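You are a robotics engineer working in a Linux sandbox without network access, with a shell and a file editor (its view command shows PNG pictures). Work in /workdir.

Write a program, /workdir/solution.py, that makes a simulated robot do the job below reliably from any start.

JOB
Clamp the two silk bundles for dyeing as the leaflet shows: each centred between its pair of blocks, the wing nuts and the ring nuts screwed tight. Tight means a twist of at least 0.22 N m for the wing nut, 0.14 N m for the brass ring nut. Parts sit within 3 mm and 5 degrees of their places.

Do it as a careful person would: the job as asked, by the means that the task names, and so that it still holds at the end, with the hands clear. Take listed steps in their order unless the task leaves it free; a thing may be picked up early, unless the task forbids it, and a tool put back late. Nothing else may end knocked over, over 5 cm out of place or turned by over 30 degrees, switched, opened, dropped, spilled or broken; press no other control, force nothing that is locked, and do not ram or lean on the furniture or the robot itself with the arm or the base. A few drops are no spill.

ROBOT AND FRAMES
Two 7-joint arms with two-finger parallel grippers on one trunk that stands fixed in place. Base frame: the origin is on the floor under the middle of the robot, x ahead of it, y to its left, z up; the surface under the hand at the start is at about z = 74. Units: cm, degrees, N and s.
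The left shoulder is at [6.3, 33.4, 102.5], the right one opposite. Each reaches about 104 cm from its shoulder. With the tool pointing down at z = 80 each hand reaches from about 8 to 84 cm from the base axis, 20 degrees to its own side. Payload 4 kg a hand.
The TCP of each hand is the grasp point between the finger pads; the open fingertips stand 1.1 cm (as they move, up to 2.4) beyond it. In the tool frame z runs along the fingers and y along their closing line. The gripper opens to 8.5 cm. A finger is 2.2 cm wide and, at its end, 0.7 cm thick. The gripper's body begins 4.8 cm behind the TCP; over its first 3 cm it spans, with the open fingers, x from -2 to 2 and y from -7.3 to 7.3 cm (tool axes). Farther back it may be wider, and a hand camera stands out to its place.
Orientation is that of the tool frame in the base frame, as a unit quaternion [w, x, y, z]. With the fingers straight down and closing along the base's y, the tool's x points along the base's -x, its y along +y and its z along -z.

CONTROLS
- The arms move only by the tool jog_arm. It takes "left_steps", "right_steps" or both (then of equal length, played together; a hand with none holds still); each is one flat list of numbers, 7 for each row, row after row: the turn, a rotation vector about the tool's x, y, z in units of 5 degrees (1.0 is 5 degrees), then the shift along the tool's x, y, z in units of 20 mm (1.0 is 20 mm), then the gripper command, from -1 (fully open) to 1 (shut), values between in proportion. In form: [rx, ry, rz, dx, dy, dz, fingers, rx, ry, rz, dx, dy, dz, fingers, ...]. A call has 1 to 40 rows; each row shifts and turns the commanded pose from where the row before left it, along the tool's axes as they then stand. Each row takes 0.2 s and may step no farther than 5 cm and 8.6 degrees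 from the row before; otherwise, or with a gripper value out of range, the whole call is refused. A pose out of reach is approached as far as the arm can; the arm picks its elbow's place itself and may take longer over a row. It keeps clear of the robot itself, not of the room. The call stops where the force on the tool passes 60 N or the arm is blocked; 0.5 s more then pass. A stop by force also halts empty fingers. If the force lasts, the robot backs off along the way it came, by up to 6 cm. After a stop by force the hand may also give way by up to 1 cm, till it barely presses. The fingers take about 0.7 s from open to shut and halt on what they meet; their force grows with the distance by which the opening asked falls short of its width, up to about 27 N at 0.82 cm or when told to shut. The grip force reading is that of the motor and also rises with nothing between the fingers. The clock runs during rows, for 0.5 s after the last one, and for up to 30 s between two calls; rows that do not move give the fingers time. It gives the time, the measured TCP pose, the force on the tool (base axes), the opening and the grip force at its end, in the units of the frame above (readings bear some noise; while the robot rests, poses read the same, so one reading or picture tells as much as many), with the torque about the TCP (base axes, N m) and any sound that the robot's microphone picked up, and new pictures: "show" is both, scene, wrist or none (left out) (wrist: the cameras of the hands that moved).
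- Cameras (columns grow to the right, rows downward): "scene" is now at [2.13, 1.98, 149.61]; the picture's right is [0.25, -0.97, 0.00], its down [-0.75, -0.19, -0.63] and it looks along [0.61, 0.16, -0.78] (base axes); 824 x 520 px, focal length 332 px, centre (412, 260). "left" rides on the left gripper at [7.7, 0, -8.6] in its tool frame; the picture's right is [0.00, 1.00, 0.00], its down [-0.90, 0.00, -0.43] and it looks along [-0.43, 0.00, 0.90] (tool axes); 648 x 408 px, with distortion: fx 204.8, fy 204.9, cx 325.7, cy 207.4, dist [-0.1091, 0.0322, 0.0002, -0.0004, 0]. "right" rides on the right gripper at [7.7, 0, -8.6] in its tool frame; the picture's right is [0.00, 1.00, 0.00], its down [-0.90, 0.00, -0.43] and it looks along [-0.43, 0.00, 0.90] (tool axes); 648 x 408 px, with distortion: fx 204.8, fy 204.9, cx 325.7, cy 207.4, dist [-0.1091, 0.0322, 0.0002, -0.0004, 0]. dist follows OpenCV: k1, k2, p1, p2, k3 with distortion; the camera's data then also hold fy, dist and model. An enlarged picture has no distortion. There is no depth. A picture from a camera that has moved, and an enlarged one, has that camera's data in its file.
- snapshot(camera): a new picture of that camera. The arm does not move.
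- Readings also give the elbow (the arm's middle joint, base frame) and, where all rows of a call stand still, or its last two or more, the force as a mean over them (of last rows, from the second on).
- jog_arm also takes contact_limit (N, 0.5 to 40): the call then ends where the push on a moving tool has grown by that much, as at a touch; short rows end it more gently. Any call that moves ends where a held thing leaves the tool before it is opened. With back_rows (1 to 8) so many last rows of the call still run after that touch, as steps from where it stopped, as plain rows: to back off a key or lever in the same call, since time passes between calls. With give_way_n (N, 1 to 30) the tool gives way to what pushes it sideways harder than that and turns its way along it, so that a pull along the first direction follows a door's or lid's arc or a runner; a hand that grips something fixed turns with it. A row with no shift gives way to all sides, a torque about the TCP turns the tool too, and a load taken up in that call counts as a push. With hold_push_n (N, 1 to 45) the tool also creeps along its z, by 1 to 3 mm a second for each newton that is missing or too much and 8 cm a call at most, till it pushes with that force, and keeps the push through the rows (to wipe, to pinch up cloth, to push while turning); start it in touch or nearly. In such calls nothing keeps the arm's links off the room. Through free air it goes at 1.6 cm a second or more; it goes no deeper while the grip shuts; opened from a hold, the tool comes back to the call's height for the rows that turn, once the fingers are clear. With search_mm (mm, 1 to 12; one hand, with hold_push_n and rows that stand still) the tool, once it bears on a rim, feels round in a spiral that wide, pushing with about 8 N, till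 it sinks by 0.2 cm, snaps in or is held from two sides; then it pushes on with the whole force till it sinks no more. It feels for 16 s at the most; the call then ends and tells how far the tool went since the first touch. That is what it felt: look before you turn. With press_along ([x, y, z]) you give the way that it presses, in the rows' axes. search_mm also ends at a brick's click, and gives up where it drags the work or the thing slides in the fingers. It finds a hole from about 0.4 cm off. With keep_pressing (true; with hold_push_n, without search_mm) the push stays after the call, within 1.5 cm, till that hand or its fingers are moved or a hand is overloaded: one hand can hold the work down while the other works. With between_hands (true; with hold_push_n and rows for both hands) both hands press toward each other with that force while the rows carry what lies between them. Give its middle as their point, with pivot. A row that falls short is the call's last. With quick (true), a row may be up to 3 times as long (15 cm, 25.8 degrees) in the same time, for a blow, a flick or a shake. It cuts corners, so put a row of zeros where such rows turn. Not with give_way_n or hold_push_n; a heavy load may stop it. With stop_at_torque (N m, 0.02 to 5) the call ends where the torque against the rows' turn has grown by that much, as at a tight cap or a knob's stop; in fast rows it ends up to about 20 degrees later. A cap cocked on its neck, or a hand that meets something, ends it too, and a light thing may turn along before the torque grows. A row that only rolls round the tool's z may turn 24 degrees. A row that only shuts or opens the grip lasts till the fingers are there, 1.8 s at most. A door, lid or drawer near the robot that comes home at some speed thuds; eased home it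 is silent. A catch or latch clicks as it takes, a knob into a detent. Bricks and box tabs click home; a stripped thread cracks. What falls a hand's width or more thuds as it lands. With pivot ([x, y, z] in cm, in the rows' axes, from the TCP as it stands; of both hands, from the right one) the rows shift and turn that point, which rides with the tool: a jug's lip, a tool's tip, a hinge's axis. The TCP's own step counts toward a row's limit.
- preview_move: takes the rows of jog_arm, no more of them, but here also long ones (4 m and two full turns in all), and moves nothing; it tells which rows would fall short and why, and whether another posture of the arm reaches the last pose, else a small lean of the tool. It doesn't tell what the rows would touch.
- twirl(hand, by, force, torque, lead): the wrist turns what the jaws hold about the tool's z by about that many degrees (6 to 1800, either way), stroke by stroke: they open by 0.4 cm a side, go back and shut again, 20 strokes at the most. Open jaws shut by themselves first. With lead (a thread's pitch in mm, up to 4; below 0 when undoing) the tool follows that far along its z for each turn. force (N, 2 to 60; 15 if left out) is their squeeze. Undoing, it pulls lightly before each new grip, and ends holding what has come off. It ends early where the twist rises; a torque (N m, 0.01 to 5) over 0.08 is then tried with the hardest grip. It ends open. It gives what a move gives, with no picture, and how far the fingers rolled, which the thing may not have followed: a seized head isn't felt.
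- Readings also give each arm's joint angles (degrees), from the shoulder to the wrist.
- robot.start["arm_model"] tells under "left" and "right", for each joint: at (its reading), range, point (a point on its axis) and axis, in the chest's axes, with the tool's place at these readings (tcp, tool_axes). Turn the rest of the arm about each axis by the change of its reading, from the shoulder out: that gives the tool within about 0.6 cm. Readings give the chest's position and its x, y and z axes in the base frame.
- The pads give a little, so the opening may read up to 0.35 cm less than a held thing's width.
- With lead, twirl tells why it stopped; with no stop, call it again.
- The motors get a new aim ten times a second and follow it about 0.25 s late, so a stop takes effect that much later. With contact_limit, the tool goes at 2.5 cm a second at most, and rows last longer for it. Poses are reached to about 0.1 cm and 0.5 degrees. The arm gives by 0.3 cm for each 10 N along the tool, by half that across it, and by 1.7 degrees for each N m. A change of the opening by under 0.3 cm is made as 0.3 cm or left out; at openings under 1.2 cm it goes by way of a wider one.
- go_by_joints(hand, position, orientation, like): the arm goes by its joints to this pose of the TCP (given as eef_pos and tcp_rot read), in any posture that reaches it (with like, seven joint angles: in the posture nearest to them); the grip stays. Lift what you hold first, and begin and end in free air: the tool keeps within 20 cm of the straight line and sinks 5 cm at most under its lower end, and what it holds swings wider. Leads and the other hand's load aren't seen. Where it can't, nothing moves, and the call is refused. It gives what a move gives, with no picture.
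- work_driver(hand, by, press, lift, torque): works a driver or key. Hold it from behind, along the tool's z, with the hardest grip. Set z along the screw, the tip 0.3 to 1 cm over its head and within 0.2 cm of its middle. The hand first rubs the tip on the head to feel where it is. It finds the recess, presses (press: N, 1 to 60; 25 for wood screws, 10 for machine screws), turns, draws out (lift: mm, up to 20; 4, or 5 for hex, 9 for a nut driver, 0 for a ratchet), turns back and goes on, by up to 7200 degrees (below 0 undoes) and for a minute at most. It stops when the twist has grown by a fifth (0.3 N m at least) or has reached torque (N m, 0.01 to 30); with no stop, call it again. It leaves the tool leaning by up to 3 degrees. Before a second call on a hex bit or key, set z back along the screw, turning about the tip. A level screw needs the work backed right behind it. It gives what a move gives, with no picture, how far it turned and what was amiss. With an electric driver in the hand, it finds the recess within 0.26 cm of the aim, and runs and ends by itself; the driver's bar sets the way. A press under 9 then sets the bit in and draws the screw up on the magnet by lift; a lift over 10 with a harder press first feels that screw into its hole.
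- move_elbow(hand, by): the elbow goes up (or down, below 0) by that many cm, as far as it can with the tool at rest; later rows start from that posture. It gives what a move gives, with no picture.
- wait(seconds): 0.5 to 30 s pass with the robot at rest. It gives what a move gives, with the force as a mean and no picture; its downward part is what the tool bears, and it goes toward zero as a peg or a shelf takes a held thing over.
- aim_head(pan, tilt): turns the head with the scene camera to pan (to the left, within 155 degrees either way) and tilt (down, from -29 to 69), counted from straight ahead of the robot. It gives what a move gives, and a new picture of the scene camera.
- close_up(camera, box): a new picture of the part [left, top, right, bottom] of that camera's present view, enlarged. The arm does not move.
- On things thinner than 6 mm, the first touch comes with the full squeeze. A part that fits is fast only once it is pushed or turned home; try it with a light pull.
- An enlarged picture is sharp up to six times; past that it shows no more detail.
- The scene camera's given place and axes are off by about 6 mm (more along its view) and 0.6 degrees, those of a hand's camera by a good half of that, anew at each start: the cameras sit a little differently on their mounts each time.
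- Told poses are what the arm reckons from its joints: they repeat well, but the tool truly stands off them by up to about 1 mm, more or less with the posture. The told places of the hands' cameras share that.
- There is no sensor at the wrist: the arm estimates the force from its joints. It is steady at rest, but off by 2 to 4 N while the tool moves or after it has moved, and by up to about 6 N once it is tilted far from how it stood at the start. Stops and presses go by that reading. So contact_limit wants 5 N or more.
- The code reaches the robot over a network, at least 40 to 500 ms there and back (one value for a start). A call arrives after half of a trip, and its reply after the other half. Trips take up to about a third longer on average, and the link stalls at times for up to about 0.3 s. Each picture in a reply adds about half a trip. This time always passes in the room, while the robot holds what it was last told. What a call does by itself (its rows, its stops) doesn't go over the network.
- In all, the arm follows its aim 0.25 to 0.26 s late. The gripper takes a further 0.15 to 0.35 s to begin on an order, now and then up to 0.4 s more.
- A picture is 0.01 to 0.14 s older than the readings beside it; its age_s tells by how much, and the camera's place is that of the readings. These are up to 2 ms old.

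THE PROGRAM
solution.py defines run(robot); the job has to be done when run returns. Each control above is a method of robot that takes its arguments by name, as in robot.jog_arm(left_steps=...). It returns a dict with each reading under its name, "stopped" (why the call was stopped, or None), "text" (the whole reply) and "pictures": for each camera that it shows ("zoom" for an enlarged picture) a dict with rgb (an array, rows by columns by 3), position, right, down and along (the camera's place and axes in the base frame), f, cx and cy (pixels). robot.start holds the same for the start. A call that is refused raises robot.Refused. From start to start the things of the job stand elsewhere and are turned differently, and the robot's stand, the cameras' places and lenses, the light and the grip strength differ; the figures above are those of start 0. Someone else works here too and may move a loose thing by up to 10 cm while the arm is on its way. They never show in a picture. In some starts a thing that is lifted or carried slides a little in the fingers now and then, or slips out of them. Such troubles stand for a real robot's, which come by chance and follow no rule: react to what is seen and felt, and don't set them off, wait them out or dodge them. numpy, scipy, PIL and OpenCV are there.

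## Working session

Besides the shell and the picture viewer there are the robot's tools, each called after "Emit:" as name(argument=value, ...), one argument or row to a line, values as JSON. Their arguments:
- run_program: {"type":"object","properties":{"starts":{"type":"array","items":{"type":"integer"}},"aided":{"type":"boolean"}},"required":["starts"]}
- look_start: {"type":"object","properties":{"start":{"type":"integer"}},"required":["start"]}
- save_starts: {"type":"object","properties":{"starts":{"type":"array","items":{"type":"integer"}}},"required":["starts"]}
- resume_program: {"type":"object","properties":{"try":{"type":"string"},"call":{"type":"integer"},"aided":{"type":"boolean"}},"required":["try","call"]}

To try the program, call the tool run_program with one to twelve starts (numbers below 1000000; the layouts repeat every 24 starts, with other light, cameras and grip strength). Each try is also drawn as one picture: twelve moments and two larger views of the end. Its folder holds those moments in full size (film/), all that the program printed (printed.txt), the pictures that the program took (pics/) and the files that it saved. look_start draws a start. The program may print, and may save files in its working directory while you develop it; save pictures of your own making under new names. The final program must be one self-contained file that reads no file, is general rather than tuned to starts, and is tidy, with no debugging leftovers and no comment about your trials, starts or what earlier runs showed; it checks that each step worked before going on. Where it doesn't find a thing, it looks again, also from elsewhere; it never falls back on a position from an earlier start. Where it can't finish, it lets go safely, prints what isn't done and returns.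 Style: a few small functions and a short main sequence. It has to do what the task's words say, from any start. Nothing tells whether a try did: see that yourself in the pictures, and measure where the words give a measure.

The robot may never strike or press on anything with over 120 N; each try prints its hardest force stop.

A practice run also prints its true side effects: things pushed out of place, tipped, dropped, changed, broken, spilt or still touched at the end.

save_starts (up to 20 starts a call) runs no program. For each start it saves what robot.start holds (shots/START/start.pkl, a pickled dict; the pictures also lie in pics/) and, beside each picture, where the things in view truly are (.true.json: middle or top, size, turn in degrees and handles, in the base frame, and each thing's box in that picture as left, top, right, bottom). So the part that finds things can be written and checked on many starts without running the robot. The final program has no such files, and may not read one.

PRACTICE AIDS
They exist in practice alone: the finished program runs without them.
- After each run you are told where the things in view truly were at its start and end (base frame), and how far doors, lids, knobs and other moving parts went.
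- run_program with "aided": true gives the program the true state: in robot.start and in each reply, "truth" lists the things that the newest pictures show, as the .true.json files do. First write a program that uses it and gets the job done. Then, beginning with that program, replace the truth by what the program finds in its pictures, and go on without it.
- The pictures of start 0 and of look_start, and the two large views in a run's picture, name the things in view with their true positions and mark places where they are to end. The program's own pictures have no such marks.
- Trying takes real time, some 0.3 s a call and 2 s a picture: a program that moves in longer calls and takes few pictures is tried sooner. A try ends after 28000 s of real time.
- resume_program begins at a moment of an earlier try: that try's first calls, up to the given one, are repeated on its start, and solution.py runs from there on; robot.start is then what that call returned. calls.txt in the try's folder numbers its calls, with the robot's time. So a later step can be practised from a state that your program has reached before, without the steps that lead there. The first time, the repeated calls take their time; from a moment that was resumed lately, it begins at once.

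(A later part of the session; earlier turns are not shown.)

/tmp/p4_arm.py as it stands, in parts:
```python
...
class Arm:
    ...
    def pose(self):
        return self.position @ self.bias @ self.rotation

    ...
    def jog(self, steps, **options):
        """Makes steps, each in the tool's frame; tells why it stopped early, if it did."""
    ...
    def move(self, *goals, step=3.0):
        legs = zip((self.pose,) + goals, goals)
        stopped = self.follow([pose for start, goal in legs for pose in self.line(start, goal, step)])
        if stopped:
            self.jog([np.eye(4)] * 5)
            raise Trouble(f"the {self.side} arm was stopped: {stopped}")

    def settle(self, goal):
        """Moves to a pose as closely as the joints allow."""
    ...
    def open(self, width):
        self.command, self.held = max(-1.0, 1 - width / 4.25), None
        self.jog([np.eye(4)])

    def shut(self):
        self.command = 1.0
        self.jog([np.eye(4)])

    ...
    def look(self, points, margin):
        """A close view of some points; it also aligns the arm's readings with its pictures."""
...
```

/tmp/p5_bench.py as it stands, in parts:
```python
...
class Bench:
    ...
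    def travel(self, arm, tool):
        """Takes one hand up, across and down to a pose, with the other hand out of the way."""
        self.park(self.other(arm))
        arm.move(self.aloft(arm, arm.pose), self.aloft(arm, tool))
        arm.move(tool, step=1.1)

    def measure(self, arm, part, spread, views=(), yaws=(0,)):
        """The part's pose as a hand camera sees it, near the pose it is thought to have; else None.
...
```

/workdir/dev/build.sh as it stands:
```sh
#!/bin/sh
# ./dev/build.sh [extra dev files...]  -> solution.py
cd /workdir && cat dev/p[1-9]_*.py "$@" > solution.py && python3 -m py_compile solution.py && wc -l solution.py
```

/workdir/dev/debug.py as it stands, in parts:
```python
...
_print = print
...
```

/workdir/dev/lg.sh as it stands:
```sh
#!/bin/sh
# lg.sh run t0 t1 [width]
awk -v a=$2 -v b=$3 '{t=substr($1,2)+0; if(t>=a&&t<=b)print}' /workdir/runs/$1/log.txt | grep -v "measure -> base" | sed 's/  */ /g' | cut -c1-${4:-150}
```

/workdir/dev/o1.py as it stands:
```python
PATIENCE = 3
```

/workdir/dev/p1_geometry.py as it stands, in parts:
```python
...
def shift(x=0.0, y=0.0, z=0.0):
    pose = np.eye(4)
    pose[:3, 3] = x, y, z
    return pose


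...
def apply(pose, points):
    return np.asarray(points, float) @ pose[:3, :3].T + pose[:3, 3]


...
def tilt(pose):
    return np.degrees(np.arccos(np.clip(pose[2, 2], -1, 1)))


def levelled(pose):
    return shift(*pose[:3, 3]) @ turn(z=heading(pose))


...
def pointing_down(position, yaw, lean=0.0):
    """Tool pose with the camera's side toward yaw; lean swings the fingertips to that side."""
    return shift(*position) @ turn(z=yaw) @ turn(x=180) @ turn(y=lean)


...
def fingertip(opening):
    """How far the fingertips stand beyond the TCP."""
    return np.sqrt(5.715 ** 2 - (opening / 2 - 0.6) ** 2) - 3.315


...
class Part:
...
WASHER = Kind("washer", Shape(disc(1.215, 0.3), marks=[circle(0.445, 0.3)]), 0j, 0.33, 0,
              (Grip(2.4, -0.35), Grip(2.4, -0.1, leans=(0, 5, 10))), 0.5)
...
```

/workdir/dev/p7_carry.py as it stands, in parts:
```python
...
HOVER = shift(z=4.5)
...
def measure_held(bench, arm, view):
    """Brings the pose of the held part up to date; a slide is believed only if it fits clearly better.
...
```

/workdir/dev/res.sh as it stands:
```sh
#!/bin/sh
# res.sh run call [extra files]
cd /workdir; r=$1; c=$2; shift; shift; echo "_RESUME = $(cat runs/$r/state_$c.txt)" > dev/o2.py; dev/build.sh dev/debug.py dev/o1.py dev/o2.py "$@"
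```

Emit:
run_program(
  starts=[300,301,302,303,304,305],
  aided=true,
)

```text
start 300: the program ran to its end; ended at 968 s after 658 calls; force stops 0; side effects: none; picture: runs/038_start300/film.png
truly, at the start (base frame, cm): clamp base middle [64.5, 1.5, 82.7], turned -90.0 degrees; red round block middle [77.5, -16.0, 75.4], turned 90.0 degrees; red round block middle [68.0, -26.0, 75.4], turned 90.0 degrees; cream silk bundle middle [58.9, 17.9, 75.8], turned 98.0 degrees; clamp bar middle [77.5, 24.0, 75.5], turned 90.0 degrees; yellow square block middle [78.4, -24.5, 75.4], turned -123.0 degrees; yellow square block middle [68.0, -16.0, 75.4], turned 90.0 degrees; pink silk bundle middle [57.5, 30.2, 75.8], turned 88.0 degrees; clamp bar middle [68.0, 24.0, 75.5], turned 90.0 degrees; steel washer middle [77.5, 5.5, 75.8], turned 90.0 degrees; steel washer middle [77.5, -2.5, 75.8], turned 90.0 degrees; wing nut middle [62.4, -13.8, 75.8], turned 99.0 degrees; brass ring nut middle [61.1, -23.7, 77.0], turned -65.0 degrees; wing nut middle [55.5, -15.5, 75.8], turned 90.0 degrees; brass ring nut middle [56.3, -23.7, 77.0], turned 36.0 degrees; blue work board middle [67.0, 1.5, 74.8], turned -90.0 degrees
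truly, at the end (base frame, cm): clamp base middle [64.5, 1.5, 82.7], turned -90.0 degrees; red round block middle [64.5, 1.5, 77.2], turned 89.0 degrees; red round block middle [64.5, 1.5, 80.0], turned -53.0 degrees; cream silk bundle middle [64.6, 1.4, 78.6], turned 90.0 degrees; clamp bar middle [64.5, 1.6, 86.0], turned 90.0 degrees; yellow square block middle [64.5, 1.5, 84.9], turned 0.0 degrees; yellow square block middle [64.6, 1.5, 82.2], turned 0.0 degrees; pink silk bundle middle [64.6, 1.6, 83.5], turned 90.0 degrees; clamp bar middle [64.4, 1.6, 81.1], turned 90.0 degrees; steel washer middle [64.5, -6.0, 86.8], turned 61.0 degrees; steel washer middle [64.5, 9.0, 86.8], turned 90.0 degrees; wing nut middle [62.4, -13.8, 75.8], turned 99.0 degrees; brass ring nut middle [61.1, -23.7, 77.0], turned -65.0 degrees; wing nut middle [55.5, -15.5, 75.8], turned 90.0 degrees; brass ring nut middle [56.3, -23.7, 77.0], turned 36.0 degrees; blue tie-dyed t-shirt middle [67.2, -55.4, 77.2], its own corners (two of the hem, then the upper outer ends) [[75.1, -54.9, 74.1], [67.9, -55.8, 74.1], [62.3, -45.6, 74.1], [72.7, -63.1, 74.1]], the middle of its top edge [58.8, -53.2, 74.5], 20% lying open
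[968s] The clamp is built and tight.
[968s] END real 975

start 301: the program ran to its end; ended at 1286 s after 839 calls; force stops 0; side effects: none; picture: runs/038_start301/film.png
truly, at the start (base frame, cm): clamp base middle [59.5, 11.5, 82.7], turned -90.0 degrees; red round block middle [72.5, -6.0, 75.4], turned 90.0 degrees; red round block middle [63.0, -16.0, 75.4], turned 90.0 degrees; cream silk bundle middle [52.5, 29.0, 75.8], turned 93.0 degrees; clamp bar middle [72.5, 34.0, 75.5], turned 90.0 degrees; yellow square block middle [74.3, -14.2, 75.4], turned -40.0 degrees; yellow square block middle [64.3, -5.7, 75.4], turned 143.0 degrees; pink silk bundle middle [52.5, 40.2, 75.8], turned 88.0 degrees; clamp bar middle [63.0, 34.0, 75.5], turned 90.0 degrees; steel washer middle [72.5, 15.5, 75.8], turned 90.0 degrees; steel washer middle [72.5, 7.5, 75.8], turned 90.0 degrees; wing nut middle [55.6, -3.5, 75.8], turned -58.0 degrees; brass ring nut middle [56.0, -15.5, 77.0], turned 90.0 degrees; wing nut middle [50.5, -5.5, 75.8], turned 90.0 degrees; brass ring nut middle [50.5, -15.5, 77.0], turned 90.0 degrees; blue tie-dyed t-shirt middle [62.2, -45.4, 77.2], its own corners (two of the hem, then the upper outer ends) [[70.1, -44.9, 74.1], [62.9, -45.8, 74.1], [57.3, -35.6, 74.1], [67.7, -53.1, 74.1]], the middle of its top edge [53.8, -43.2, 74.5], 20% lying open
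truly, at the end (base frame, cm): clamp base middle [59.5, 11.5, 82.7], turned -90.0 degrees; red round block middle [60.1, 12.5, 79.0], turned 15.0 degrees; red round block middle [49.2, 11.5, 75.4], turned 104.0 degrees; cream silk bundle middle [59.5, 11.3, 77.6], turned 90.0 degrees; clamp bar middle [72.5, 34.0, 75.5], turned 90.0 degrees; yellow square block middle [74.3, -14.2, 75.4], turned -40.0 degrees; yellow square block middle [64.3, -5.7, 75.4], turned 143.0 degrees; pink silk bundle middle [52.5, 40.2, 75.8], turned 88.0 degrees; clamp bar middle [59.1, 29.5, 75.5], turned 0.0 degrees; steel washer middle [72.5, 15.5, 75.8], turned 90.0 degrees; steel washer middle [72.5, 7.5, 75.8], turned 90.0 degrees; wing nut middle [55.6, -3.5, 75.8], turned -58.0 degrees; brass ring nut middle [56.0, -15.5, 77.0], turned 90.0 degrees; wing nut middle [50.5, -5.5, 75.8], turned 90.0 degrees; brass ring nut middle [50.5, -15.5, 77.0], turned 90.0 degrees; blue tie-dyed t-shirt middle [62.2, -45.4, 77.2], its own corners (two of the hem, then the upper outer ends) [[70.1, -44.9, 74.1], [62.9, -45.8, 74.1], [57.3, -35.6, 74.1], [67.7, -53.1, 74.1]], the middle of its top edge [53.8, -43.2, 74.5], 20% lying open
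[1286s] Not done: stacking blocks, bundles, bars and washe
[1286s] END real 1357

start 302: the program ran to its end; ended at 1190 s after 697 calls; force stops 0; side effects: none; picture: runs/038_start302/film.png
truly, at the start (base frame, cm): clamp base middle [59.5, -3.5, 82.7], turned -90.0 degrees; red round block middle [72.5, -21.0, 75.4], turned 90.0 degrees; red round block middle [63.0, -31.0, 75.4], turned 90.0 degrees; cream silk bundle middle [52.5, 14.0, 75.8], turned 93.0 degrees; clamp bar middle [72.5, 19.0, 75.5], turned 90.0 degrees; yellow square block middle [73.9, -28.6, 75.4], turned 162.0 degrees; yellow square block middle [63.5, -22.3, 75.4], turned 101.0 degrees; pink silk bundle middle [54.3, 27.2, 75.8], turned 21.0 degrees; clamp bar middle [63.0, 19.0, 75.5], turned 90.0 degrees; steel washer middle [72.5, 0.5, 75.8], turned 90.0 degrees; steel washer middle [72.5, -7.5, 75.8], turned 90.0 degrees; wing nut middle [55.9, -21.7, 75.8], turned -4.0 degrees; brass ring nut middle [56.0, -30.5, 77.0], turned 90.0 degrees; wing nut middle [50.5, -20.5, 75.8], turned 90.0 degrees; brass ring nut middle [50.5, -30.5, 77.0], turned 90.0 degrees; blue work board middle [62.0, -3.5, 74.8], turned -90.0 degrees
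truly, at the end (base frame, cm): clamp base middle [59.5, -3.5, 82.7], turned -90.0 degrees; red round block middle [59.5, -3.6, 80.0], turned 59.0 degrees; red round block middle [59.5, -3.4, 77.2], turned 105.0 degrees; cream silk bundle middle [59.5, -3.4, 78.6], turned 90.0 degrees; clamp bar middle [59.5, -3.4, 86.0], turned 90.0 degrees; yellow square block middle [59.4, -3.6, 84.9], turned -90.0 degrees; yellow square block middle [59.5, -3.5, 82.2], turned -180.0 degrees; pink silk bundle middle [59.6, -3.4, 83.5], turned -90.0 degrees; clamp bar middle [59.5, -3.5, 81.1], turned 90.0 degrees; steel washer middle [59.5, -11.0, 86.8], turned 90.0 degrees; steel washer middle [59.5, 4.0, 86.8], turned 91.0 degrees; wing nut middle [55.9, -21.7, 75.8], turned -4.0 degrees; brass ring nut middle [56.0, -30.5, 77.0], turned 90.0 degrees; wing nut middle [50.5, -20.5, 75.8], turned 90.0 degrees; brass ring nut middle [50.5, -30.5, 77.0], turned 90.0 degrees; blue tie-dyed t-shirt middle [62.2, -60.4, 77.2], its own corners (two of the hem, then the upper outer ends) [[70.1, -59.9, 74.1], [62.9, -60.8, 74.1], [57.3, -50.6, 74.1], [67.7, -68.1, 74.1]], the middle of its top edge [53.8, -58.2, 74.5], 20% lying open
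[1190s] The clamp is built and tight.
[1190s] END real 1178

start 303: the program ran to its end; ended at 1136 s after 757 calls; force stops 0; side effects: none; picture: runs/038_start303/film.png
truly, at the start (base frame, cm): clamp base middle [59.5, 1.5, 82.7], turned -90.0 degrees; red round block middle [72.5, -16.0, 75.4], turned 90.0 degrees; red round block middle [63.0, -26.0, 75.4], turned 90.0 degrees; cream silk bundle middle [52.8, 20.9, 75.8], turned -162.0 degrees; clamp bar middle [78.4, 29.6, 75.5], turned 177.0 degrees; yellow square block middle [72.5, -26.0, 75.4], turned 90.0 degrees; yellow square block middle [63.5, -17.2, 75.4], turned -170.0 degrees; pink silk bundle middle [52.5, 30.2, 75.8], turned 88.0 degrees; clamp bar middle [63.0, 24.0, 75.5], turned 90.0 degrees; steel washer middle [72.5, 5.5, 75.8], turned 90.0 degrees; steel washer middle [72.5, -2.5, 75.8], turned 90.0 degrees; wing nut middle [56.0, -15.5, 75.8], turned 90.0 degrees; brass ring nut middle [56.0, -25.5, 77.0], turned 90.0 degrees; wing nut middle [50.5, -15.5, 75.8], turned 90.0 degrees; brass ring nut middle [50.5, -25.5, 77.0], turned 90.0 degrees; blue work board middle [62.0, 1.5, 74.8], turned -90.0 degrees
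truly, at the end (base frame, cm): clamp base middle [59.5, 1.5, 82.7], turned -90.0 degrees; red round block middle [59.6, 1.6, 80.0], turned 65.0 degrees; red round block middle [59.6, 1.5, 77.2], turned 82.0 degrees; cream silk bundle middle [59.6, 1.6, 78.6], turned 90.0 degrees; clamp bar middle [59.6, 1.6, 86.0], turned 90.0 degrees; yellow square block middle [59.7, 1.5, 84.9], turned -180.0 degrees; yellow square block middle [59.6, 1.6, 82.2], turned -90.0 degrees; pink silk bundle middle [59.6, 1.7, 83.5], turned 91.0 degrees; clamp bar middle [59.6, 1.6, 81.1], turned 90.0 degrees; steel washer middle [59.5, -6.0, 86.8], turned 93.0 degrees; steel washer middle [59.6, 9.1, 86.8], turned 120.0 degrees; wing nut middle [56.0, -15.5, 75.8], turned 90.0 degrees; brass ring nut middle [56.0, -25.5, 77.0], turned 90.0 degrees; wing nut middle [50.5, -15.5, 75.8], turned 90.0 degrees; brass ring nut middle [50.5, -25.5, 77.0], turned 90.0 degrees; blue tie-dyed t-shirt middle [62.2, -55.4, 77.2], its own corners (two of the hem, then the upper outer ends) [[70.1, -54.9, 74.1], [62.9, -55.8, 74.1], [57.3, -45.6, 74.1], [67.7, -63.1, 74.1]], the middle of its top edge [53.8, -53.2, 74.5], 20% lying open
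[1136s] The clamp is built and tight.
[1136s] END real 1171

start 304: the program ran to its end; ended at 1047 s after 650 calls; force stops 0; side effects: none; picture: runs/038_start304/film.png
truly, at the start (base frame, cm): clamp base middle [59.5, 11.5, 82.7], turned -90.0 degrees; red round block middle [72.5, -6.0, 75.4], turned 90.0 degrees; red round block middle [64.7, -15.3, 75.4], turned -28.0 degrees; cream silk bundle middle [52.5, 29.0, 75.8], turned 93.0 degrees; clamp bar middle [72.5, 34.0, 75.5], turned 90.0 degrees; yellow square block middle [73.1, -15.4, 75.4], turned 14.0 degrees; yellow square block middle [63.0, -6.0, 75.4], turned 90.0 degrees; pink silk bundle middle [52.5, 40.2, 75.8], turned 88.0 degrees; clamp bar middle [63.0, 34.0, 75.5], turned 90.0 degrees; steel washer middle [72.5, 15.5, 75.8], turned 90.0 degrees; steel washer middle [72.5, 7.5, 75.8], turned 90.0 degrees; wing nut middle [55.9, -4.0, 75.8], turned 170.0 degrees; brass ring nut middle [56.0, -15.5, 77.0], turned 90.0 degrees; wing nut middle [50.5, -5.5, 75.8], turned 90.0 degrees; brass ring nut middle [50.5, -15.5, 77.0], turned 90.0 degrees; blue work board middle [62.0, 11.5, 74.8], turned -90.0 degrees
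truly, at the end (base frame, cm): clamp base middle [59.5, 11.5, 82.7], turned -90.0 degrees; red round block middle [59.5, 11.4, 80.0], turned 90.0 degrees; red round block middle [59.4, 11.6, 77.2], turned -8.0 degrees; cream silk bundle middle [59.4, 11.5, 78.6], turned 90.0 degrees; clamp bar middle [59.5, 11.5, 86.0], turned -90.0 degrees; yellow square block middle [59.5, 11.5, 84.9], turned 90.0 degrees; yellow square block middle [59.5, 11.5, 82.2], turned -1.0 degrees; pink silk bundle middle [59.5, 11.5, 83.5], turned 90.0 degrees; clamp bar middle [59.6, 11.5, 81.1], turned -90.0 degrees; steel washer middle [59.6, 4.0, 86.8], turned 76.0 degrees; steel washer middle [59.5, 19.0, 86.8], turned 157.0 degrees; wing nut middle [55.9, -4.0, 75.8], turned 170.0 degrees; brass ring nut middle [56.0, -15.5, 77.0], turned 90.0 degrees; wing nut middle [50.5, -5.5, 75.8], turned 90.0 degrees; brass ring nut middle [50.5, -15.5, 77.0], turned 90.0 degrees; blue tie-dyed t-shirt middle [62.2, -45.4, 77.2], its own corners (two of the hem, then the upper outer ends) [[70.1, -44.9, 74.1], [62.9, -45.9, 74.1], [57.2, -35.6, 74.1], [67.7, -53.1, 74.1]], the middle of its top edge [53.8, -43.2, 74.5], 20% lying open
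[1047s] The clamp is built and tight.
[1047s] END real 1101

start 305: the program ran to its end; ended at 2428 s after 1480 calls; force stops 0; side effects: none; picture: runs/038_start305/film.png
truly, at the start (base frame, cm): clamp base middle [64.0, -0.5, 82.7], turned 129.0 degrees; red round block middle [77.5, -16.0, 75.4], turned 90.0 degrees; red round block middle [68.0, -26.0, 75.4], turned 90.0 degrees; cream silk bundle middle [57.5, 19.0, 75.8], turned 93.0 degrees; clamp bar middle [77.5, 24.0, 75.5], turned 90.0 degrees; yellow square block middle [76.5, -27.7, 75.4], turned 66.0 degrees; yellow square block middle [69.5, -17.8, 75.4], turned 163.0 degrees; pink silk bundle middle [57.5, 30.2, 75.8], turned 88.0 degrees; clamp bar middle [68.0, 24.0, 75.5], turned 90.0 degrees; steel washer middle [77.5, 5.5, 75.8], turned 90.0 degrees; steel washer middle [77.5, -2.5, 75.8], turned 90.0 degrees; wing nut middle [61.0, -15.5, 75.8], turned 90.0 degrees; brass ring nut middle [61.0, -25.5, 77.0], turned 90.0 degrees; wing nut middle [55.5, -15.5, 75.8], turned 90.0 degrees; brass ring nut middle [55.5, -25.5, 77.0], turned 90.0 degrees; blue work board middle [67.0, 1.5, 74.8], turned -90.0 degrees
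truly, at the end (base frame, cm): clamp base middle [64.0, -0.5, 82.7], turned 129.0 degrees; red round block middle [64.0, -0.5, 80.0], turned 71.0 degrees; red round block middle [64.0, -0.3, 77.2], turned 125.0 degrees; cream silk bundle middle [64.0, -0.5, 78.6], turned -50.0 degrees; clamp bar middle [64.0, -0.5, 86.0], turned 129.0 degrees; yellow square block middle [64.0, -0.6, 84.9], turned 39.0 degrees; yellow square block middle [64.0, -0.6, 82.2], turned 129.0 degrees; pink silk bundle middle [63.9, -0.5, 83.5], turned 130.0 degrees; clamp bar middle [64.0, -0.5, 81.1], turned 130.0 degrees; steel washer middle [65.9, 7.5, 75.0], turned -92.0 degrees; steel washer middle [68.8, -6.3, 86.8], turned 60.0 degrees; wing nut middle [61.0, -15.5, 75.8], turned 90.0 degrees; brass ring nut middle [61.0, -25.5, 77.0], turned 90.0 degrees; wing nut middle [55.5, -15.5, 75.8], turned 90.0 degrees; brass ring nut middle [55.5, -25.5, 77.0], turned 90.0 degrees; blue tie-dyed t-shirt middle [67.2, -55.4, 77.2], its own corners (two of the hem, then the upper outer ends) [[75.1, -54.9, 74.1], [67.9, -55.8, 74.1], [62.3, -45.6, 74.1], [72.7, -63.1, 74.1]], the middle of its top edge [58.8, -53.2, 74.5], 20% lying open
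[2428s] Not done: stacking blocks, bundles, bars and washe
[2428s] END real 2300
```

```bash
cd /workdir; cat > dev/ev.sh <<'E'
#!/bin/sh
# ev.sh run : events
grep -E "###|find ->|RELAY" /workdir/runs/$1/log.txt | sed -E 's/  +/ /g; s/### //; s/Trouble: the //; s/ has slipped out of the fingers/ SLIP/; s/grasp \[[^]]*\] //; s/ real [0-9]+//; s/missing \[\] //; s/\[ /[/g' | grep -v SLIP | cut -c1-${2:-150}
E
chmod +x dev/ev.sh; for s in 301 305; do echo == $s; dev/ev.sh 038_start$s 190; done; for s in 300 302 303 304; do echo == $s; dev/ev.sh 038_start$s 70 | grep -v "find ->"; done
```

```text
== 301
[167s c100] fingers have not closed on the red block
[227s c140] find -> red block [70.27 2.18 75.49] tilt 0 [([70.4, 2.1, 75.4], 0), ([59.5, 11.5, 77.2], 0)]
[265s c163] INJECT red block in base [-9.43 -10.86 3.58]
[307s c199] find -> red block [70.13 2.12 75.41] tilt 0 [([70.3, 2.1, 75.4], 0), ([59.5, 11.5, 77.2], 0)]
[412s c265] INJECT clamp bar in base [-0.06 -2.84 18.33]
[452s c301] find -> clamp bar [72.4 12.35 76.75] tilt 0 [([72.5, 34.0, 75.5], 0), ([72.5, 12.3, 76.6], 0)]
[452s c301] take clamp bar left at [72.4 12.35 76.15] lean 0 roll -68>4 RELAY [59.09 29.59] tilt 0>0 hand 0>0 w 5.0
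[534s c352] find -> red block [49.94 12.45 77.11] tilt 45 [([50.1, 12.4, 77.0], 44), ([54.1, 12.4, 77.0], 44)]
[534s c352] take red block left at [50.29 12.45 76.76] lean 0 roll 46>9 RELAY [49.09 11.59] tilt 45>0 hand 45>0 w 5.2
[611s c405] find -> cream bundle [52.52 12.78 77.54] tilt 47 [([52.7, 12.7, 77.6], 46)]
[611s c405] take cream bundle right at [53.18 12.77 76.93] lean 2 roll -63>27 RELAY [64.09 -15.41] tilt 47>0 hand 45>2 w 7.9
[760s c497] left hand does not get to its place
[800s c531] find -> cream bundle [59.5 11.66 77.5 ] tilt 0 [([59.6, 11.6, 77.6], 0)]
[800s c531] take cream bundle left at [59.5 11.66 76.6 ] lean 55 roll 34>61 RELAY [49.09 2.59] tilt 0>0 hand 55>55 w 7.9
[870s c569] left hand does not get to its place
[920s c605] find -> cream bundle [49.17 2.54 75.85] tilt 0 [([49.3, 2.5, 75.8], 0)]
[1056s c696] left arm was stopped: stopped in row 1 (left hand): the held thing left the tool; the commanded pose is now the measured one
[1093s c730] find -> red block [53.89 12.82 77.06] tilt 43 [([60.1, 12.5, 79.0], 0), ([54.0, 12.8, 76.9], 41)]
[1093s c730] take red block left at [54.23 12.83 76.7 ] lean 2 roll 40>14 RELAY [49.09 11.59] tilt 43>0 hand 45>2 w 5.2
[1256s c815] right arm was stopped: stopped in row 12 (right hand): the arm was blocked (forearm on something outside); the commanded pose is now the measured one
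[1263s c820] right arm was stopped: stopped in row 4 (right hand): the arm was blocked (forearm on something outside); the commanded pose is now the measured one
[1269s c825] right arm was stopped: stopped in row 3 (right hand): the arm was blocked (forearm on something outside); the commanded pose is now the measured one
[1275s c830] right arm was stopped: stopped in row 3 (right hand): the arm was blocked (forearm on something outside); the commanded pose is now the measured one
[1281s c835] right arm was stopped: stopped in row 3 (right hand): the arm was blocked (forearm on something outside); the commanded pose is now the measured one
[1286s c839] Not done: stacking blocks, bundles, bars and washers
[1286s c839] END
== 305
[33s c17] take washer right at [77.64 -2.31 75.7 ] lean 14 roll -9>39 RELAY [54.37 -10.22] tilt 0>0 hand 14>14 w 2.4
[102s c47] INJECT red block in base [-22.47 13.12 2.75]
[148s c83] find -> red block [68.09 -26.08 75.39] tilt 0 [([77.5, -16.0, 75.4], 0), ([68.1, -26.0, 75.4], 0)]
[215s c120] cream bundle is not where it was
[268s c158] find -> cream bundle [59.56 16.98 75.89] tilt 0 [([59.6, 16.8, 75.8], 0)]
[426s c246] find -> red block [63.99 -0.45 77.46] tilt 0 [([77.5, -16.0, 75.4], 0), ([64.0, -0.3, 77.2], 0)]
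[426s c246] take red block right at [63.99 -0.45 76.96] lean 0 roll -28>-5 RELAY [69.37 -28.22] tilt 0>0 hand 0>0 w 5.2
[548s c318] INJECT cream bundle in base [16.34 -7.5 17.65]
[602s c358] find -> cream bundle [59.35 15.3 75.81] tilt 0 [([59.3, 15.1, 75.8], 0)]
[723s c434] INJECT red block in base [-20.51 -0.68 1.85]
[766s c470] find -> red block [77.57 -15.98 75.41] tilt 0 [([77.6, -15.9, 75.4], 0), ([64.0, -0.3, 77.2], 0)]
[1044s c651] INJECT yellow block in base [-29.16 7.56 7.08]
[1091s c687] find -> yellow block [76.6 -27.78 75.43] tilt 0 [([76.6, -27.7, 75.4], 0), ([64.0, -0.6, 82.2], 0)]
[1252s c797] INJECT washer in base [-4.11 -11.81 18.08]
[1310s c837] find -> washer [75.71 3.8 75.19] tilt 0 [([75.7, 3.6, 75.0], 0), ([54.4, -10.1, 75.0], 0)]
[1395s c882] fingers have not closed on the washer
[1453s c920] find -> washer [75.81 3.77 75.25] tilt 0 [([75.8, 3.6, 75.0], 0), ([68.8, -6.3, 86.8], 0)]
[1485s c934] left hand does not get to its place
[1548s c972] find -> washer [75.83 3.77 75.26] tilt 0 [([75.8, 3.6, 75.0], 0), ([68.8, -6.3, 86.8], 0)]
[1582s c985] fingers have not closed on the washer
[1642s c1023] find -> washer [76.07 3.77 75.22] tilt 0 [([76.1, 3.6, 75.0], 0), ([68.8, -6.3, 86.8], 0)]
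[1672s c1038] left hand does not get to its place
[1728s c1076] find -> washer [76.05 3.76 75.23] tilt 0 [([76.1, 3.6, 75.0], 0), ([68.8, -6.3, 86.8], 0)]
[1755s c1087] left hand does not get to its place
[1812s c1125] find -> washer [76.07 3.76 75.25] tilt 0 [([76.1, 3.6, 75.0], 0), ([68.8, -6.3, 86.8], 0)]
[1841s c1136] left hand does not get to its place
[1902s c1174] find -> washer [76.07 3.75 75.24] tilt 0 [([76.1, 3.6, 75.0], 0), ([68.8, -6.3, 86.8], 0)]
[1989s c1228] find -> washer [66.49 7.51 75.23] tilt 0 [([66.5, 7.3, 75.0], 0), ([68.8, -6.3, 86.8], 0)]
[2074s c1280] find -> washer [66.14 7.75 75.16] tilt 0 [([66.1, 7.6, 75.0], 0), ([68.8, -6.3, 86.8], 0)]
[2074s c1280] Trouble: neither hand can get at the washer
[2134s c1318] find -> washer [66.16 7.75 75.22] tilt 0 [([66.1, 7.6, 75.0], 0), ([68.8, -6.3, 86.8], 0)]
[2222s c1369] find -> washer [66.08 7.65 75.16] tilt 0 [([66.1, 7.5, 75.0], 0), ([68.8, -6.3, 86.8], 0)]
[2222s c1369] Trouble: neither hand can get at the washer
[2285s c1407] find -> washer [66.07 7.66 75.26] tilt 0 [([66.1, 7.5, 75.0], 0), ([68.8, -6.3, 86.8], 0)]
[2320s c1421] fingers have not closed on the washer
[2377s c1459] find -> washer [66.04 7.65 75.27] tilt 0 [([66.0, 7.5, 75.0], 0), ([68.8, -6.3, 86.8], 0)]
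[2428s c1480] Not done: stacking blocks, bundles, bars and washers
[2428s c1480] END
== 300
[68s c30] INJECT red block in base [-24.82 -3.18 17.86]
[226s c145] INJECT red block in base [-10.84 -1.48 17.79]
[275s c185] take red block right at [66.39 -17.19 75.96] lean 0 roll -
[463s c297] INJECT yellow block in base [-11.79 -2.23 17.64]
[588s c387] INJECT pink bundle in base [28.83 7.19 4.49]
[717s c486] INJECT yellow block in base [-26.26 -14.02 4.71]
[968s c658] The clamp is built and tight.
[968s c658] END
== 302
[361s c211] INJECT pink bundle in base [-30.68 -5.5 15.15]
[615s c370] INJECT clamp bar in base [-22.41 12.89 3.66]
[800s c480] take clamp bar left at [65.95 4.42 75.9 ] lean 26 roll -67
[1190s c697] The clamp is built and tight.
[1190s c697] END
== 303
[70s c34] INJECT red block in base [-27.37 -3.53 2.88]
[176s c106] take cream bundle left at [52.81 20.92 74.85] lean 0 roll 
[232s c138] INJECT cream bundle in base [17.78 5.52 12.19]
[365s c232] INJECT red block in base [-17.33 -13.02 4.58]
[711s c472] INJECT yellow block in base [-27.4 -12.97 2.76]
[900s c601] INJECT clamp bar in base [-0.07 -6.04 17.98]
[940s c637] take clamp bar left at [73.12 1.73 76.06] lean 14 roll -54
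[1136s c757] The clamp is built and tight.
[1136s c757] END
== 304
[166s c77] INJECT red block in base [-16.13 -3.09 17.91]
[219s c117] take red block left at [63.52 -4.63 76.06] lean 0 roll -10
[567s c327] INJECT pink bundle in base [4. 0.92 17.96]
[704s c422] INJECT yellow block in base [-26.9 -13.39 17.7 ]
[944s c577] INJECT washer in base [-3.92 -12.98 4.39]
[1047s c650] The clamp is built and tight.
[1047s c650] END
```

```bash
cd /workdir; dev/lg.sh 038_start301 690 761 150 | grep -v " base s="; echo; dev/lg.sh 038_start301 830 871 200 | grep -v " base s="; echo; dev/lg.sh 038_start301 1030 1057 170 | grep -v " base s="; echo; dev/lg.sh 038_start301 1150 1265 250 | grep -v " base s="
```

```text
[691s c443] fit86 bundle s=0.67 at [ 63.92 -15.31 74.91] y135.0 t1.3 d -0.19 -0.05 0.04 r 0.0 -1.3 -0.0
[691s c443] measure -> in base -26.88 -4.58 -0.02 r -0.7 1.2 45.0
[703s c452] take -> True w 5.29
[708s c455] fit87 bundle s=0.49 at [59.39 11.54 93.03] y90.0 t0.1 d 0.06 0.02 0.00 r -0.0 0.0 0.1
[708s c455] fit88 bundle s=0.49 at [59.38 11.53 93.04] y90.1 t0.5 d 0.06 0.02 0.01 r -0.4 0.0 0.1
[708s c455] fit89 bundle s=0.52 at [59.41 11.58 93.03] y89.7 t3.8 d 0.09 -0.01 -0.18 r 1.3 3.5 -0.3
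[716s c459] fit91 bundle s=0.46 at [59.38 11.65 79.92] y89.6 t0.1 d -0.00 -0.03 0.00 r 0.0 -0.0 -0.4
[716s c459] fit92 bundle s=0.47 at [59.39 11.65 79.92] y89.5 t0.6 d -0.00 -0.04 -0.00 r 0.7 0.0 -0.6
[716s c459] fit93 bundle s=0.50 at [59.39 11.7 79.89] y89.6 t3.1 d 0.02 -0.03 -0.17 r 0.5 2.9 -0.4
[730s c473] fit96 bundle s=0.39 at [59.44 11.75 77.42] y89.5 t0.2 d -0.08 0.06 -0.34 r 0.0 0.0 -0.5
[730s c473] measure -> in base 0.08 -0.06 2.46 r 0.0 -0.0 -0.5
[740s c479] jog l [59.48, 9.14, 81.08] F [0.3, 2.8, 0.3] Mz -0.04 w 0.0 j [-4, 54, -36, 81, 16, 46, 62] stopped in row 1 (left hand): the held thing l
[751s c490] fit98 bundle s=0.35 at [59.55 11.8 77.53] y86.8 t0.2 d -0.17 0.16 -0.20 r -0.0 0.0 -3.2
[751s c490] measure -> in base 0.17 -0.16 2.60 r 0.0 -0.0 -3.2
[760s c497] ### Trouble: the left hand does not get to its place
[760s c497] recover STATE n=1

[836s c544] fit104 bundle s=0.51 at [49.22 2.52 79.29] y89.9 t0.1 d 0.09 -0.05 0.00 r -0.0 -0.0 -0.0
[836s c544] fit105 bundle s=0.60 at [49.19 2.59 79.44] y90.3 t0.6 d 0.06 0.00 0.15 r 0.6 0.0 0.4
[836s c544] fit106 bundle s=0.65 at [49.18 2.59 79.43] y90.1 t1.6 d 0.07 -0.01 0.13 r 1.2 0.9 0.2
[855s c560] fit109 red s=0.54 at [59.39 11.55 76.67] y30.0 t0.1 d -0.01 -0.01 -0.05 r 0.0 -0.0 0.0
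[855s c560] measure -> in base -0.01 0.01 1.75 r -0.0 -0.0 -60.0
[855s c560] plan STATE n=1
[855s c560] take cream bundle left at [49.09 2.59 74.87] grasp [-2.5 0. 2.6] lean 0 roll -52>-65 real 912
[863s c562] >> ['left hand out of reach, approached as far as the arm can: row 14 (row 14: joint 6, 7 at its end (1 is at the shoulder); short by 0.5 cm and 3.0 degrees)']
[865s c563] >> ['left hand out of reach, approached as far as the arm can: row 4 (row 4: joint 6, 7 at its end (1 is at the shoulder); short by 1.0 cm and 1.0 degrees)']
[865s c564] fit110 bundle s=0.66 at [49.14 2.55 74.91] y89.8 t1.3 d 0.04 0.04 0.04 r -0.5 -1.2 -0.2
[865s c564] measure -> in base -9.00 10.25 -0.05 r 0.2 1.2 -0.2
[866s c565] >> ['left hand out of reach, approached as far as the arm can: row 1 (row 1: joint 6, 7 at its end (1 is at the shoulder); short by 0.7 cm and 1.0 degrees)']
[867s c566] >> ['left hand out of reach, approached as far as the arm can: row 2 (row 2: joint 6, 7 at its end (1 is at the shoulder); short by 1.4 cm and 2.0 degrees)']
[868s c567] >> ['left hand out of reach, approached as far as the arm can: row 1 (row 1: joint 6, 7 at its end (1 is at the shoulder); short by 0.6 cm and 1.0 degrees)']
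[869s c568] >> ['left hand out of reach, approached as far as the arm can: row 1 (row 1: joint 6, 7 at its end (1 is at the shoulder); short by 0.8 cm and 1.0 degrees)']
[870s c569] >> ['left hand out of reach, approached as far as the arm can: row 1 (row 1: joint 6, 7 at its end (1 is at the shoulder); short by 1.0 cm and 2.0 degrees)']
[870s c569] ### Trouble: the left hand does not get to its place
[870s c569] recover STATE n=1

[1030s c675] fit134 red s=0.48 at [59.43 11.68 81.64] y134.5 t0.2 d -0.00 0.00 0.00 r -0.0 -0.0 -0.6
[1030s c675] fit135 red s=0.53 at [59.38 11.71 81.54] y135.0 t2.6 d -0.03 0.01 -0.11 r -0.3 2.5 -0.1
[1030s c675] fit136 red s=0.54 at [59.37 11.71 81.53] y135.1 t2.7 d -0.04 0.01 -0.12 r -0.3 2.6 -0.0
[1042s c686] fit139 red s=0.38 at [59.48 11.43 79.29] y135.0 t0.3 d 0.10 -0.13 -0.17 r -0.0 -0.0 -0.0
[1042s c686] measure -> in base -0.17 -0.03 4.43 r -0.0 -0.0 45.0
[1054s c695] jog l [59.49, 11.35, 82.29] F [0.9, -0.3, 1.1] Mz -0.09 w 0.0 j [8, 52, -29, 74, 26, 60, -10] stopped in row 1 (left hand): the held thing left the tool; the
[1056s c696] ### Trouble: the left arm was stopped: stopped in row 1 (left hand): the held thing left the tool; the commanded pose is now the measured one
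[1056s c696] recover STATE n=2

[1171s c782] fit_any_way_up -> lead [59.91 10.57 74.87] -> [59.43 11.44 77.45] tilt 2
[1171s c782] fit151 bundle s=0.36 at [59.43 11.41 76.55] y89.3 t1.9 d 0.00 0.00 0.00 r 0.1 -0.2 -0.0
[1171s c782] fit152 bundle s=0.33 at [59.41 11.48 76.66] y89.6 t0.0 d -0.02 0.04 0.11 r 0.0 0.0 0.3
[1195s c792] fit_any_way_up -> lead [77.91 33.07 75.37] -> [75.46 34.58 74.69] tilt 19
[1195s c792] fit153 bundle s=0.35 at [74.99 34.57 72.93] y90.1 t1.8 d -0.44 -0.01 -0.85 r -18.7 1.1 0.4
[1195s c792] fit154 bundle s=0.37 at [75.03 34.65 72.9 ] y90.1 t0.0 d -0.43 0.07 -0.89 r 0.0 0.0 0.1
[1233s c807] >> ["right hand out of reach, approached as far as the arm can: row 3 (row 3: the arm would meet the robot's body; short by 1.7 cm and 0.0 degrees)"]
[1234s c808] >> ["right hand out of reach, approached as far as the arm can: row 1 (row 1: the arm would meet the robot's body; short by 1.0 cm and 0.0 degrees)"]
[1235s c810] >> ["right hand out of reach, approached as far as the arm can: row 2 (row 2: the arm would meet the robot's body; short by 2.8 cm and 0.0 degrees)"]
[1236s c811] >> ["right hand out of reach, approached as far as the arm can: row 1 (row 1: the arm would meet the robot's body; short by 1.1 cm and 0.0 degrees)"]
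[1236s c812] fit_any_way_up -> lead [16.07 0.44 74.9 ] -> [17.95 -4.15 78.16] tilt 82
[1236s c812] fit155 bundle s=0.41 at [17.09 -4.59 77.84] y17.0 t81.7 d 0.03 -0.43 -0.18 r -6.7 -0.0 -1.0
[1236s c812] fit156 bundle s=0.01 at [17.83 -4.5 77.4 ] y46.7 t0.0 d -0.12 -0.34 0.14 r 0.0 0.0 -2.0
[1255s c814] jog r [28.82, -24.12, 99.44] F [1.2, -1.3, 0.2] Mz -0.12 w 8.52 j [-34, 52, -134, 132, 51, 97, -111] stopped in row 12 (right hand): the arm was blocked (forearm on something outside); the commanded pose is now 
[1255s c814] >> ['the right forearm leant on something, up to 75 N', 'hardest press of base, trunk or arm so far: 74 N', 'stops so far: 1']
[1256s c815] >> ['hardest press of base, trunk or arm so far: 74 N', 'stops so far: 1']
[1256s c815] ### Trouble: the right arm was stopped: stopped in row 12 (right hand): the arm was blocked (forearm on something outside); the commanded pose is now the measured one
[1256s c815] recover STATE n=1
[1257s c816] >> ['hardest press of base, trunk or arm so far: 74 N', 'stops so far: 1']
[1258s c817] >> ['hardest press of base, trunk or arm so far: 74 N', 'stops so far: 1']
[1259s c818] >> ['hardest press of base, trunk or arm so far: 74 N', 'stops so far: 1']
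[1261s c819] jog r [30.03, -24.89, 99.88] F [1.1, -0.5, -1.0] Mz -0.11 w 8.52 j [-32, 55, -135, 131, 52, 102, -110] stopped in row 4 (right hand): the arm was blocked (forearm on something outside); the commanded pose is now t
[1261s c819] >> ['the right forearm leant on something, up to 72 N', 'hardest press of base, trunk or arm so far: 74 N', 'stops so far: 2']
[1263s c820] >> ['hardest press of base, trunk or arm so far: 74 N', 'stops so far: 2']
[1263s c820] ### Trouble: the right arm was stopped: stopped in row 4 (right hand): the arm was blocked (forearm on something outside); the commanded pose is now the measured one
[1263s c820] recover STATE n=1
[1264s c821] >> ['hardest press of base, trunk or arm so far: 74 N', 'stops so far: 2']
[1264s c822] >> ['hardest press of base, trunk or arm so far: 74 N', 'stops so far: 2']
[1265s c823] >> ['hardest press of base, trunk or arm so far: 74 N', 'stops so far: 2']
```

View /workdir/runs/038_start301/film.png

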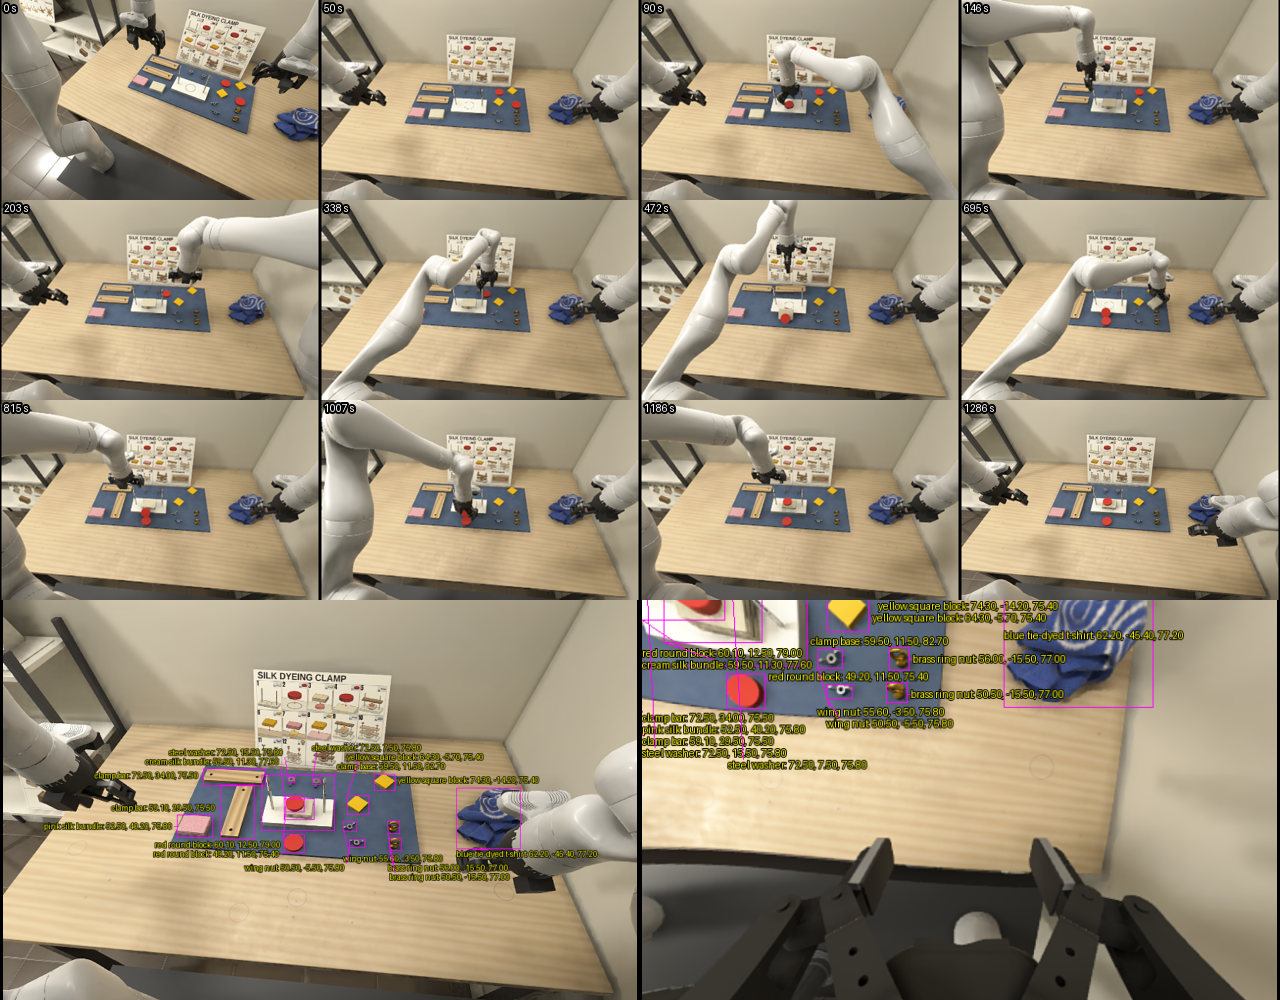

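```bash
cd /workdir; dev/lg.sh 038_start305 1310 1396 170 | grep -v " base s=" | grep -v STATE| cut -c1-150; echo; dev/lg.sh 038_start305 1453 1486 250 | grep -v " base s="| tail -6; echo;  dev/lg.sh 038_start305 1902 1950 200 | grep -v " base s=" | tail -8; dev/lg.sh 038_start305 2285 2321 200 | grep -v " base s=" | tail -6; dev/ev.sh 038_start304 | tail -4;  dev/ev.sh 038_start302 170 | sed -n 3,9p
```

```text
[1310s c837] fit_any_way_up -> lead [75.63 3.86 75.4 ] -> [75.71 3.8 75.19] tilt 0
[1310s c837] fit158 washer s=0.70 at [75.71 3.8 75.04] y-152.4 t0.5 d 0.00 0.00 0.00 r 0.2 -0.1 1.3
[1310s c837] fit159 washer s=0.70 at [75.71 3.8 75.04] y-153.7 t0.0 d 0.00 0.00 0.00 r 0.0 0.0 0.0
[1310s c837] find -> washer [75.71 3.8 75.19] tilt 0 missing [] [([75.7, 3.6, 75.0], 0), ([54.4, -10.1, 75.0], 0)]
[1310s c837] take washer right at [ 54.37 -10.22 74.9 ] grasp [-0. 0. 2.27] lean 0 roll 64>1 real 1262
[1332s c843] fit160 washer s=0.63 at [ 54.42 -10.16 74.92] y45.0 t0.1 d 0.05 -0.05 0.01 r -0.0 0.1 -0.0
[1332s c843] measure -> in base -1.42 13.50 0.06 r -0.0 0.1 -84.1
[1344s c852] take -> True w 2.35
[1348s c855] fit161 washer s=0.53 at [67.36 -7.02 93.1 ] y-21.3 t0.3 d -0.02 -0.01 -0.11 r -0.0 -0.0 -0.1
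[1348s c855] fit162 washer s=0.53 at [67.35 -7.03 93.09] y-21.4 t0.5 d -0.03 -0.00 -0.12 r -0.8 0.0 -0.2
[1348s c855] fit163 washer s=0.54 at [67.35 -7.03 93.09] y-21.1 t0.6 d -0.02 -0.00 -0.12 r -0.8 0.0 0.1
[1360s c865] fit166 washer s=0.42 at [68.8 -6.39 86.63] y-20.8 t0.3 d 0.01 -0.02 -0.03 r 0.0 0.0 -0.0
[1360s c865] measure -> in base -7.57 -0.00 11.73 r 0.0 0.0 -150.0
[1360s c865] take washer left at [75.71 3.8 75.04] grasp [-0.25 -0.44 2.26] lean 24 roll -80>9 real 1314
[1382s c871] fit167 washer s=0.75 at [75.72 3.78 74.91] y-153.7 t2.5 d 0.02 0.01 -0.14 r 0.1 2.5 -0.0
[1382s c871] measure -> in base -4.04 -11.76 -0.03 r -2.6 -0.5 77.1
[1395s c882] ### Trouble: the fingers have not closed on the washer

[1453s c920] plan STATE n=9
[1453s c920] take washer left at [75.81 3.77 75.1 ] grasp [-0.25 -0.07 2.24] lean 18 roll -63>8 real 1400
[1474s c924] fit172 washer s=0.62 at [75.81 3.74 74.9 ] y-94.2 t1.6 d 0.03 0.00 -0.20 r 0.1 1.6 0.0
[1474s c924] measure -> in base -4.11 -11.90 0.03 r -2.2 0.3 136.7
[1485s c934] ### Trouble: the left hand does not get to its place
[1485s c934] recover STATE n=9

[1902s c1174] take washer left at [76.07 3.75 75.09] grasp [ 0.51 -0. 2.26] lean 24 roll -68>9 real 1828
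[1921s c1178] fit197 washer s=0.77 at [76.06 3.76 74.92] y98.3 t2.6 d -0.01 -0.00 -0.17 r 0.1 2.6 0.0
[1921s c1178] measure -> in base -4.26 -12.09 0.05 r -0.8 -2.5 -30.9
[1934s c1189] take -> True w 2.21
[1936s c1190] jog l [72.25, 4.53, 95.14] F [-0.8, 0.3, -1.5] Mz 0.03 w 0.0 j [4, 58, -38, 42, 16, 72, 45] stopped in row 8 (left hand): the held thing left the tool; the commanded pose is now the meas
[1936s c1190] >> ['heard: thud']
[1936s c1190] ### Trouble: the washer has slipped out of the fingers
[1936s c1190] recover STATE n=9
[2285s c1407] plan STATE n=9
[2285s c1407] take washer left at [66.07 7.66 75.11] grasp [ 0.12 -0. 2.21] lean 14 roll -121>25 real 2170
[2308s c1411] fit220 washer s=0.64 at [66.07 7.6 74.93] y41.5 t0.6 d 0.04 0.04 -0.18 r 0.0 0.6 0.0
[2308s c1411] measure -> in base 5.04 -6.73 0.09 r -0.4 -0.5 -87.6
[2320s c1421] ### Trouble: the fingers have not closed on the washer
[2320s c1421] recover STATE n=9
[944s c577] INJECT washer in base [-3.92 -12.98 4.39]
[988s c613] find -> washer [72.5 7.62 75.94] tilt 0 [([59.6, 4.0, 86.8], 0), ([72.5, 7.6, 75.8], 0)]
[1047s c650] The clamp is built and tight.
[1047s c650] END
[615s c370] INJECT clamp bar in base [-22.41 12.89 3.66]
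[676s c410] find -> clamp bar [72.49 18.85 75.46] tilt 0 [([72.6, 19.0, 75.5], 0), ([59.5, -3.5, 81.1], 0)]
[800s c480] find -> clamp bar [66.21 4.43 76.44] tilt 26 [([66.3, 4.5, 76.5], 154), ([59.5, -3.5, 81.1], 0)]
[800s c480] take clamp bar left at [65.95 4.42 75.9 ] lean 26 roll -67>21 RELAY [56.79 16.96] tilt 26>25 hand 0>1 w 5.0
[878s c519] find -> clamp bar [56.59 16.82 75.45] tilt 0 [([56.8, 16.9, 75.5], 180), ([59.5, -3.5, 81.1], 0)]
[997s c587] find -> clamp bar [56.67 16.52 75.5 ] tilt 0 [([56.8, 16.6, 75.5], 180), ([59.5, -3.5, 81.1], 0)]
[1190s c697] The clamp is built and tight.
```

```bash
cd /workdir; cat > dev/e14.py <<'E'
_LAST = 0
def _AFTER(b):
    part = min((p for p in b.loose if p.kind is WASHER), key=lambda p: p.pose[0, 3]); arm = b.arms[1]; home = part.pose[:3, 3].copy()
    for lean, side in (0, 0), (10, 0.5), (10, 0.9), (18, 0.6), (18, 0.9), (25, 0.7), (25, 1.0), (35, 0.8), (35, 1.0), (45, 0.9), (45, 1.1):
        try:
            arm.open(3.8)
            tool = lambda: pointing_down(part.pose[:3, 3] + [0, 0, (1.1 - side) * np.sin(np.radians(lean))], 20, lean) @ shift(side, 0, -fingertip(2.4))
            b.travel(arm, HOVER @ tool()); seen = b.measure(arm, part, [1.5, 1.5, 0.3, 1, 1, 0]); part.pose = levelled(seen)
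            t = tool(); arm.settle(shift(z=0.5) @ t); arm.jog([np.eye(4)] * 8, hold_push_n=6); d = (arm.pose - t)[:3, 3]
            arm.shut(); w = arm.width; d2 = (arm.pose - t)[2, 3]
            arm.held = Part(WASHER, inv(t) @ part.pose); res = 'missed'
            if w > 0.3:
                res = 'lost'; arm.move(shift(z=1.5) @ t, step=1.0); arm.move(shift(0, -9, 1.5) @ t, shift(z=1.5) @ t)
                measure_held(b, arm, arm.look(apply(arm.pose, arm.held.corners), 1.5)); res = f'ok tilt {tilt(arm.pose @ arm.held.pose):.1f} w {arm.width}'
                arm.settle(shift(*(home - part.pose[:3, 3])[:2], 0.3) @ t); part.pose = shift(*home)
        except Trouble as e: pass
        arm.open(3.8); arm.move(shift(z=2) @ arm.pose)
        _print(lean, side, d, round(d2, 2), w, res)
E
dev/res.sh 038_start305 837 dev/e14.py
```

```text
1727 solution.py
```

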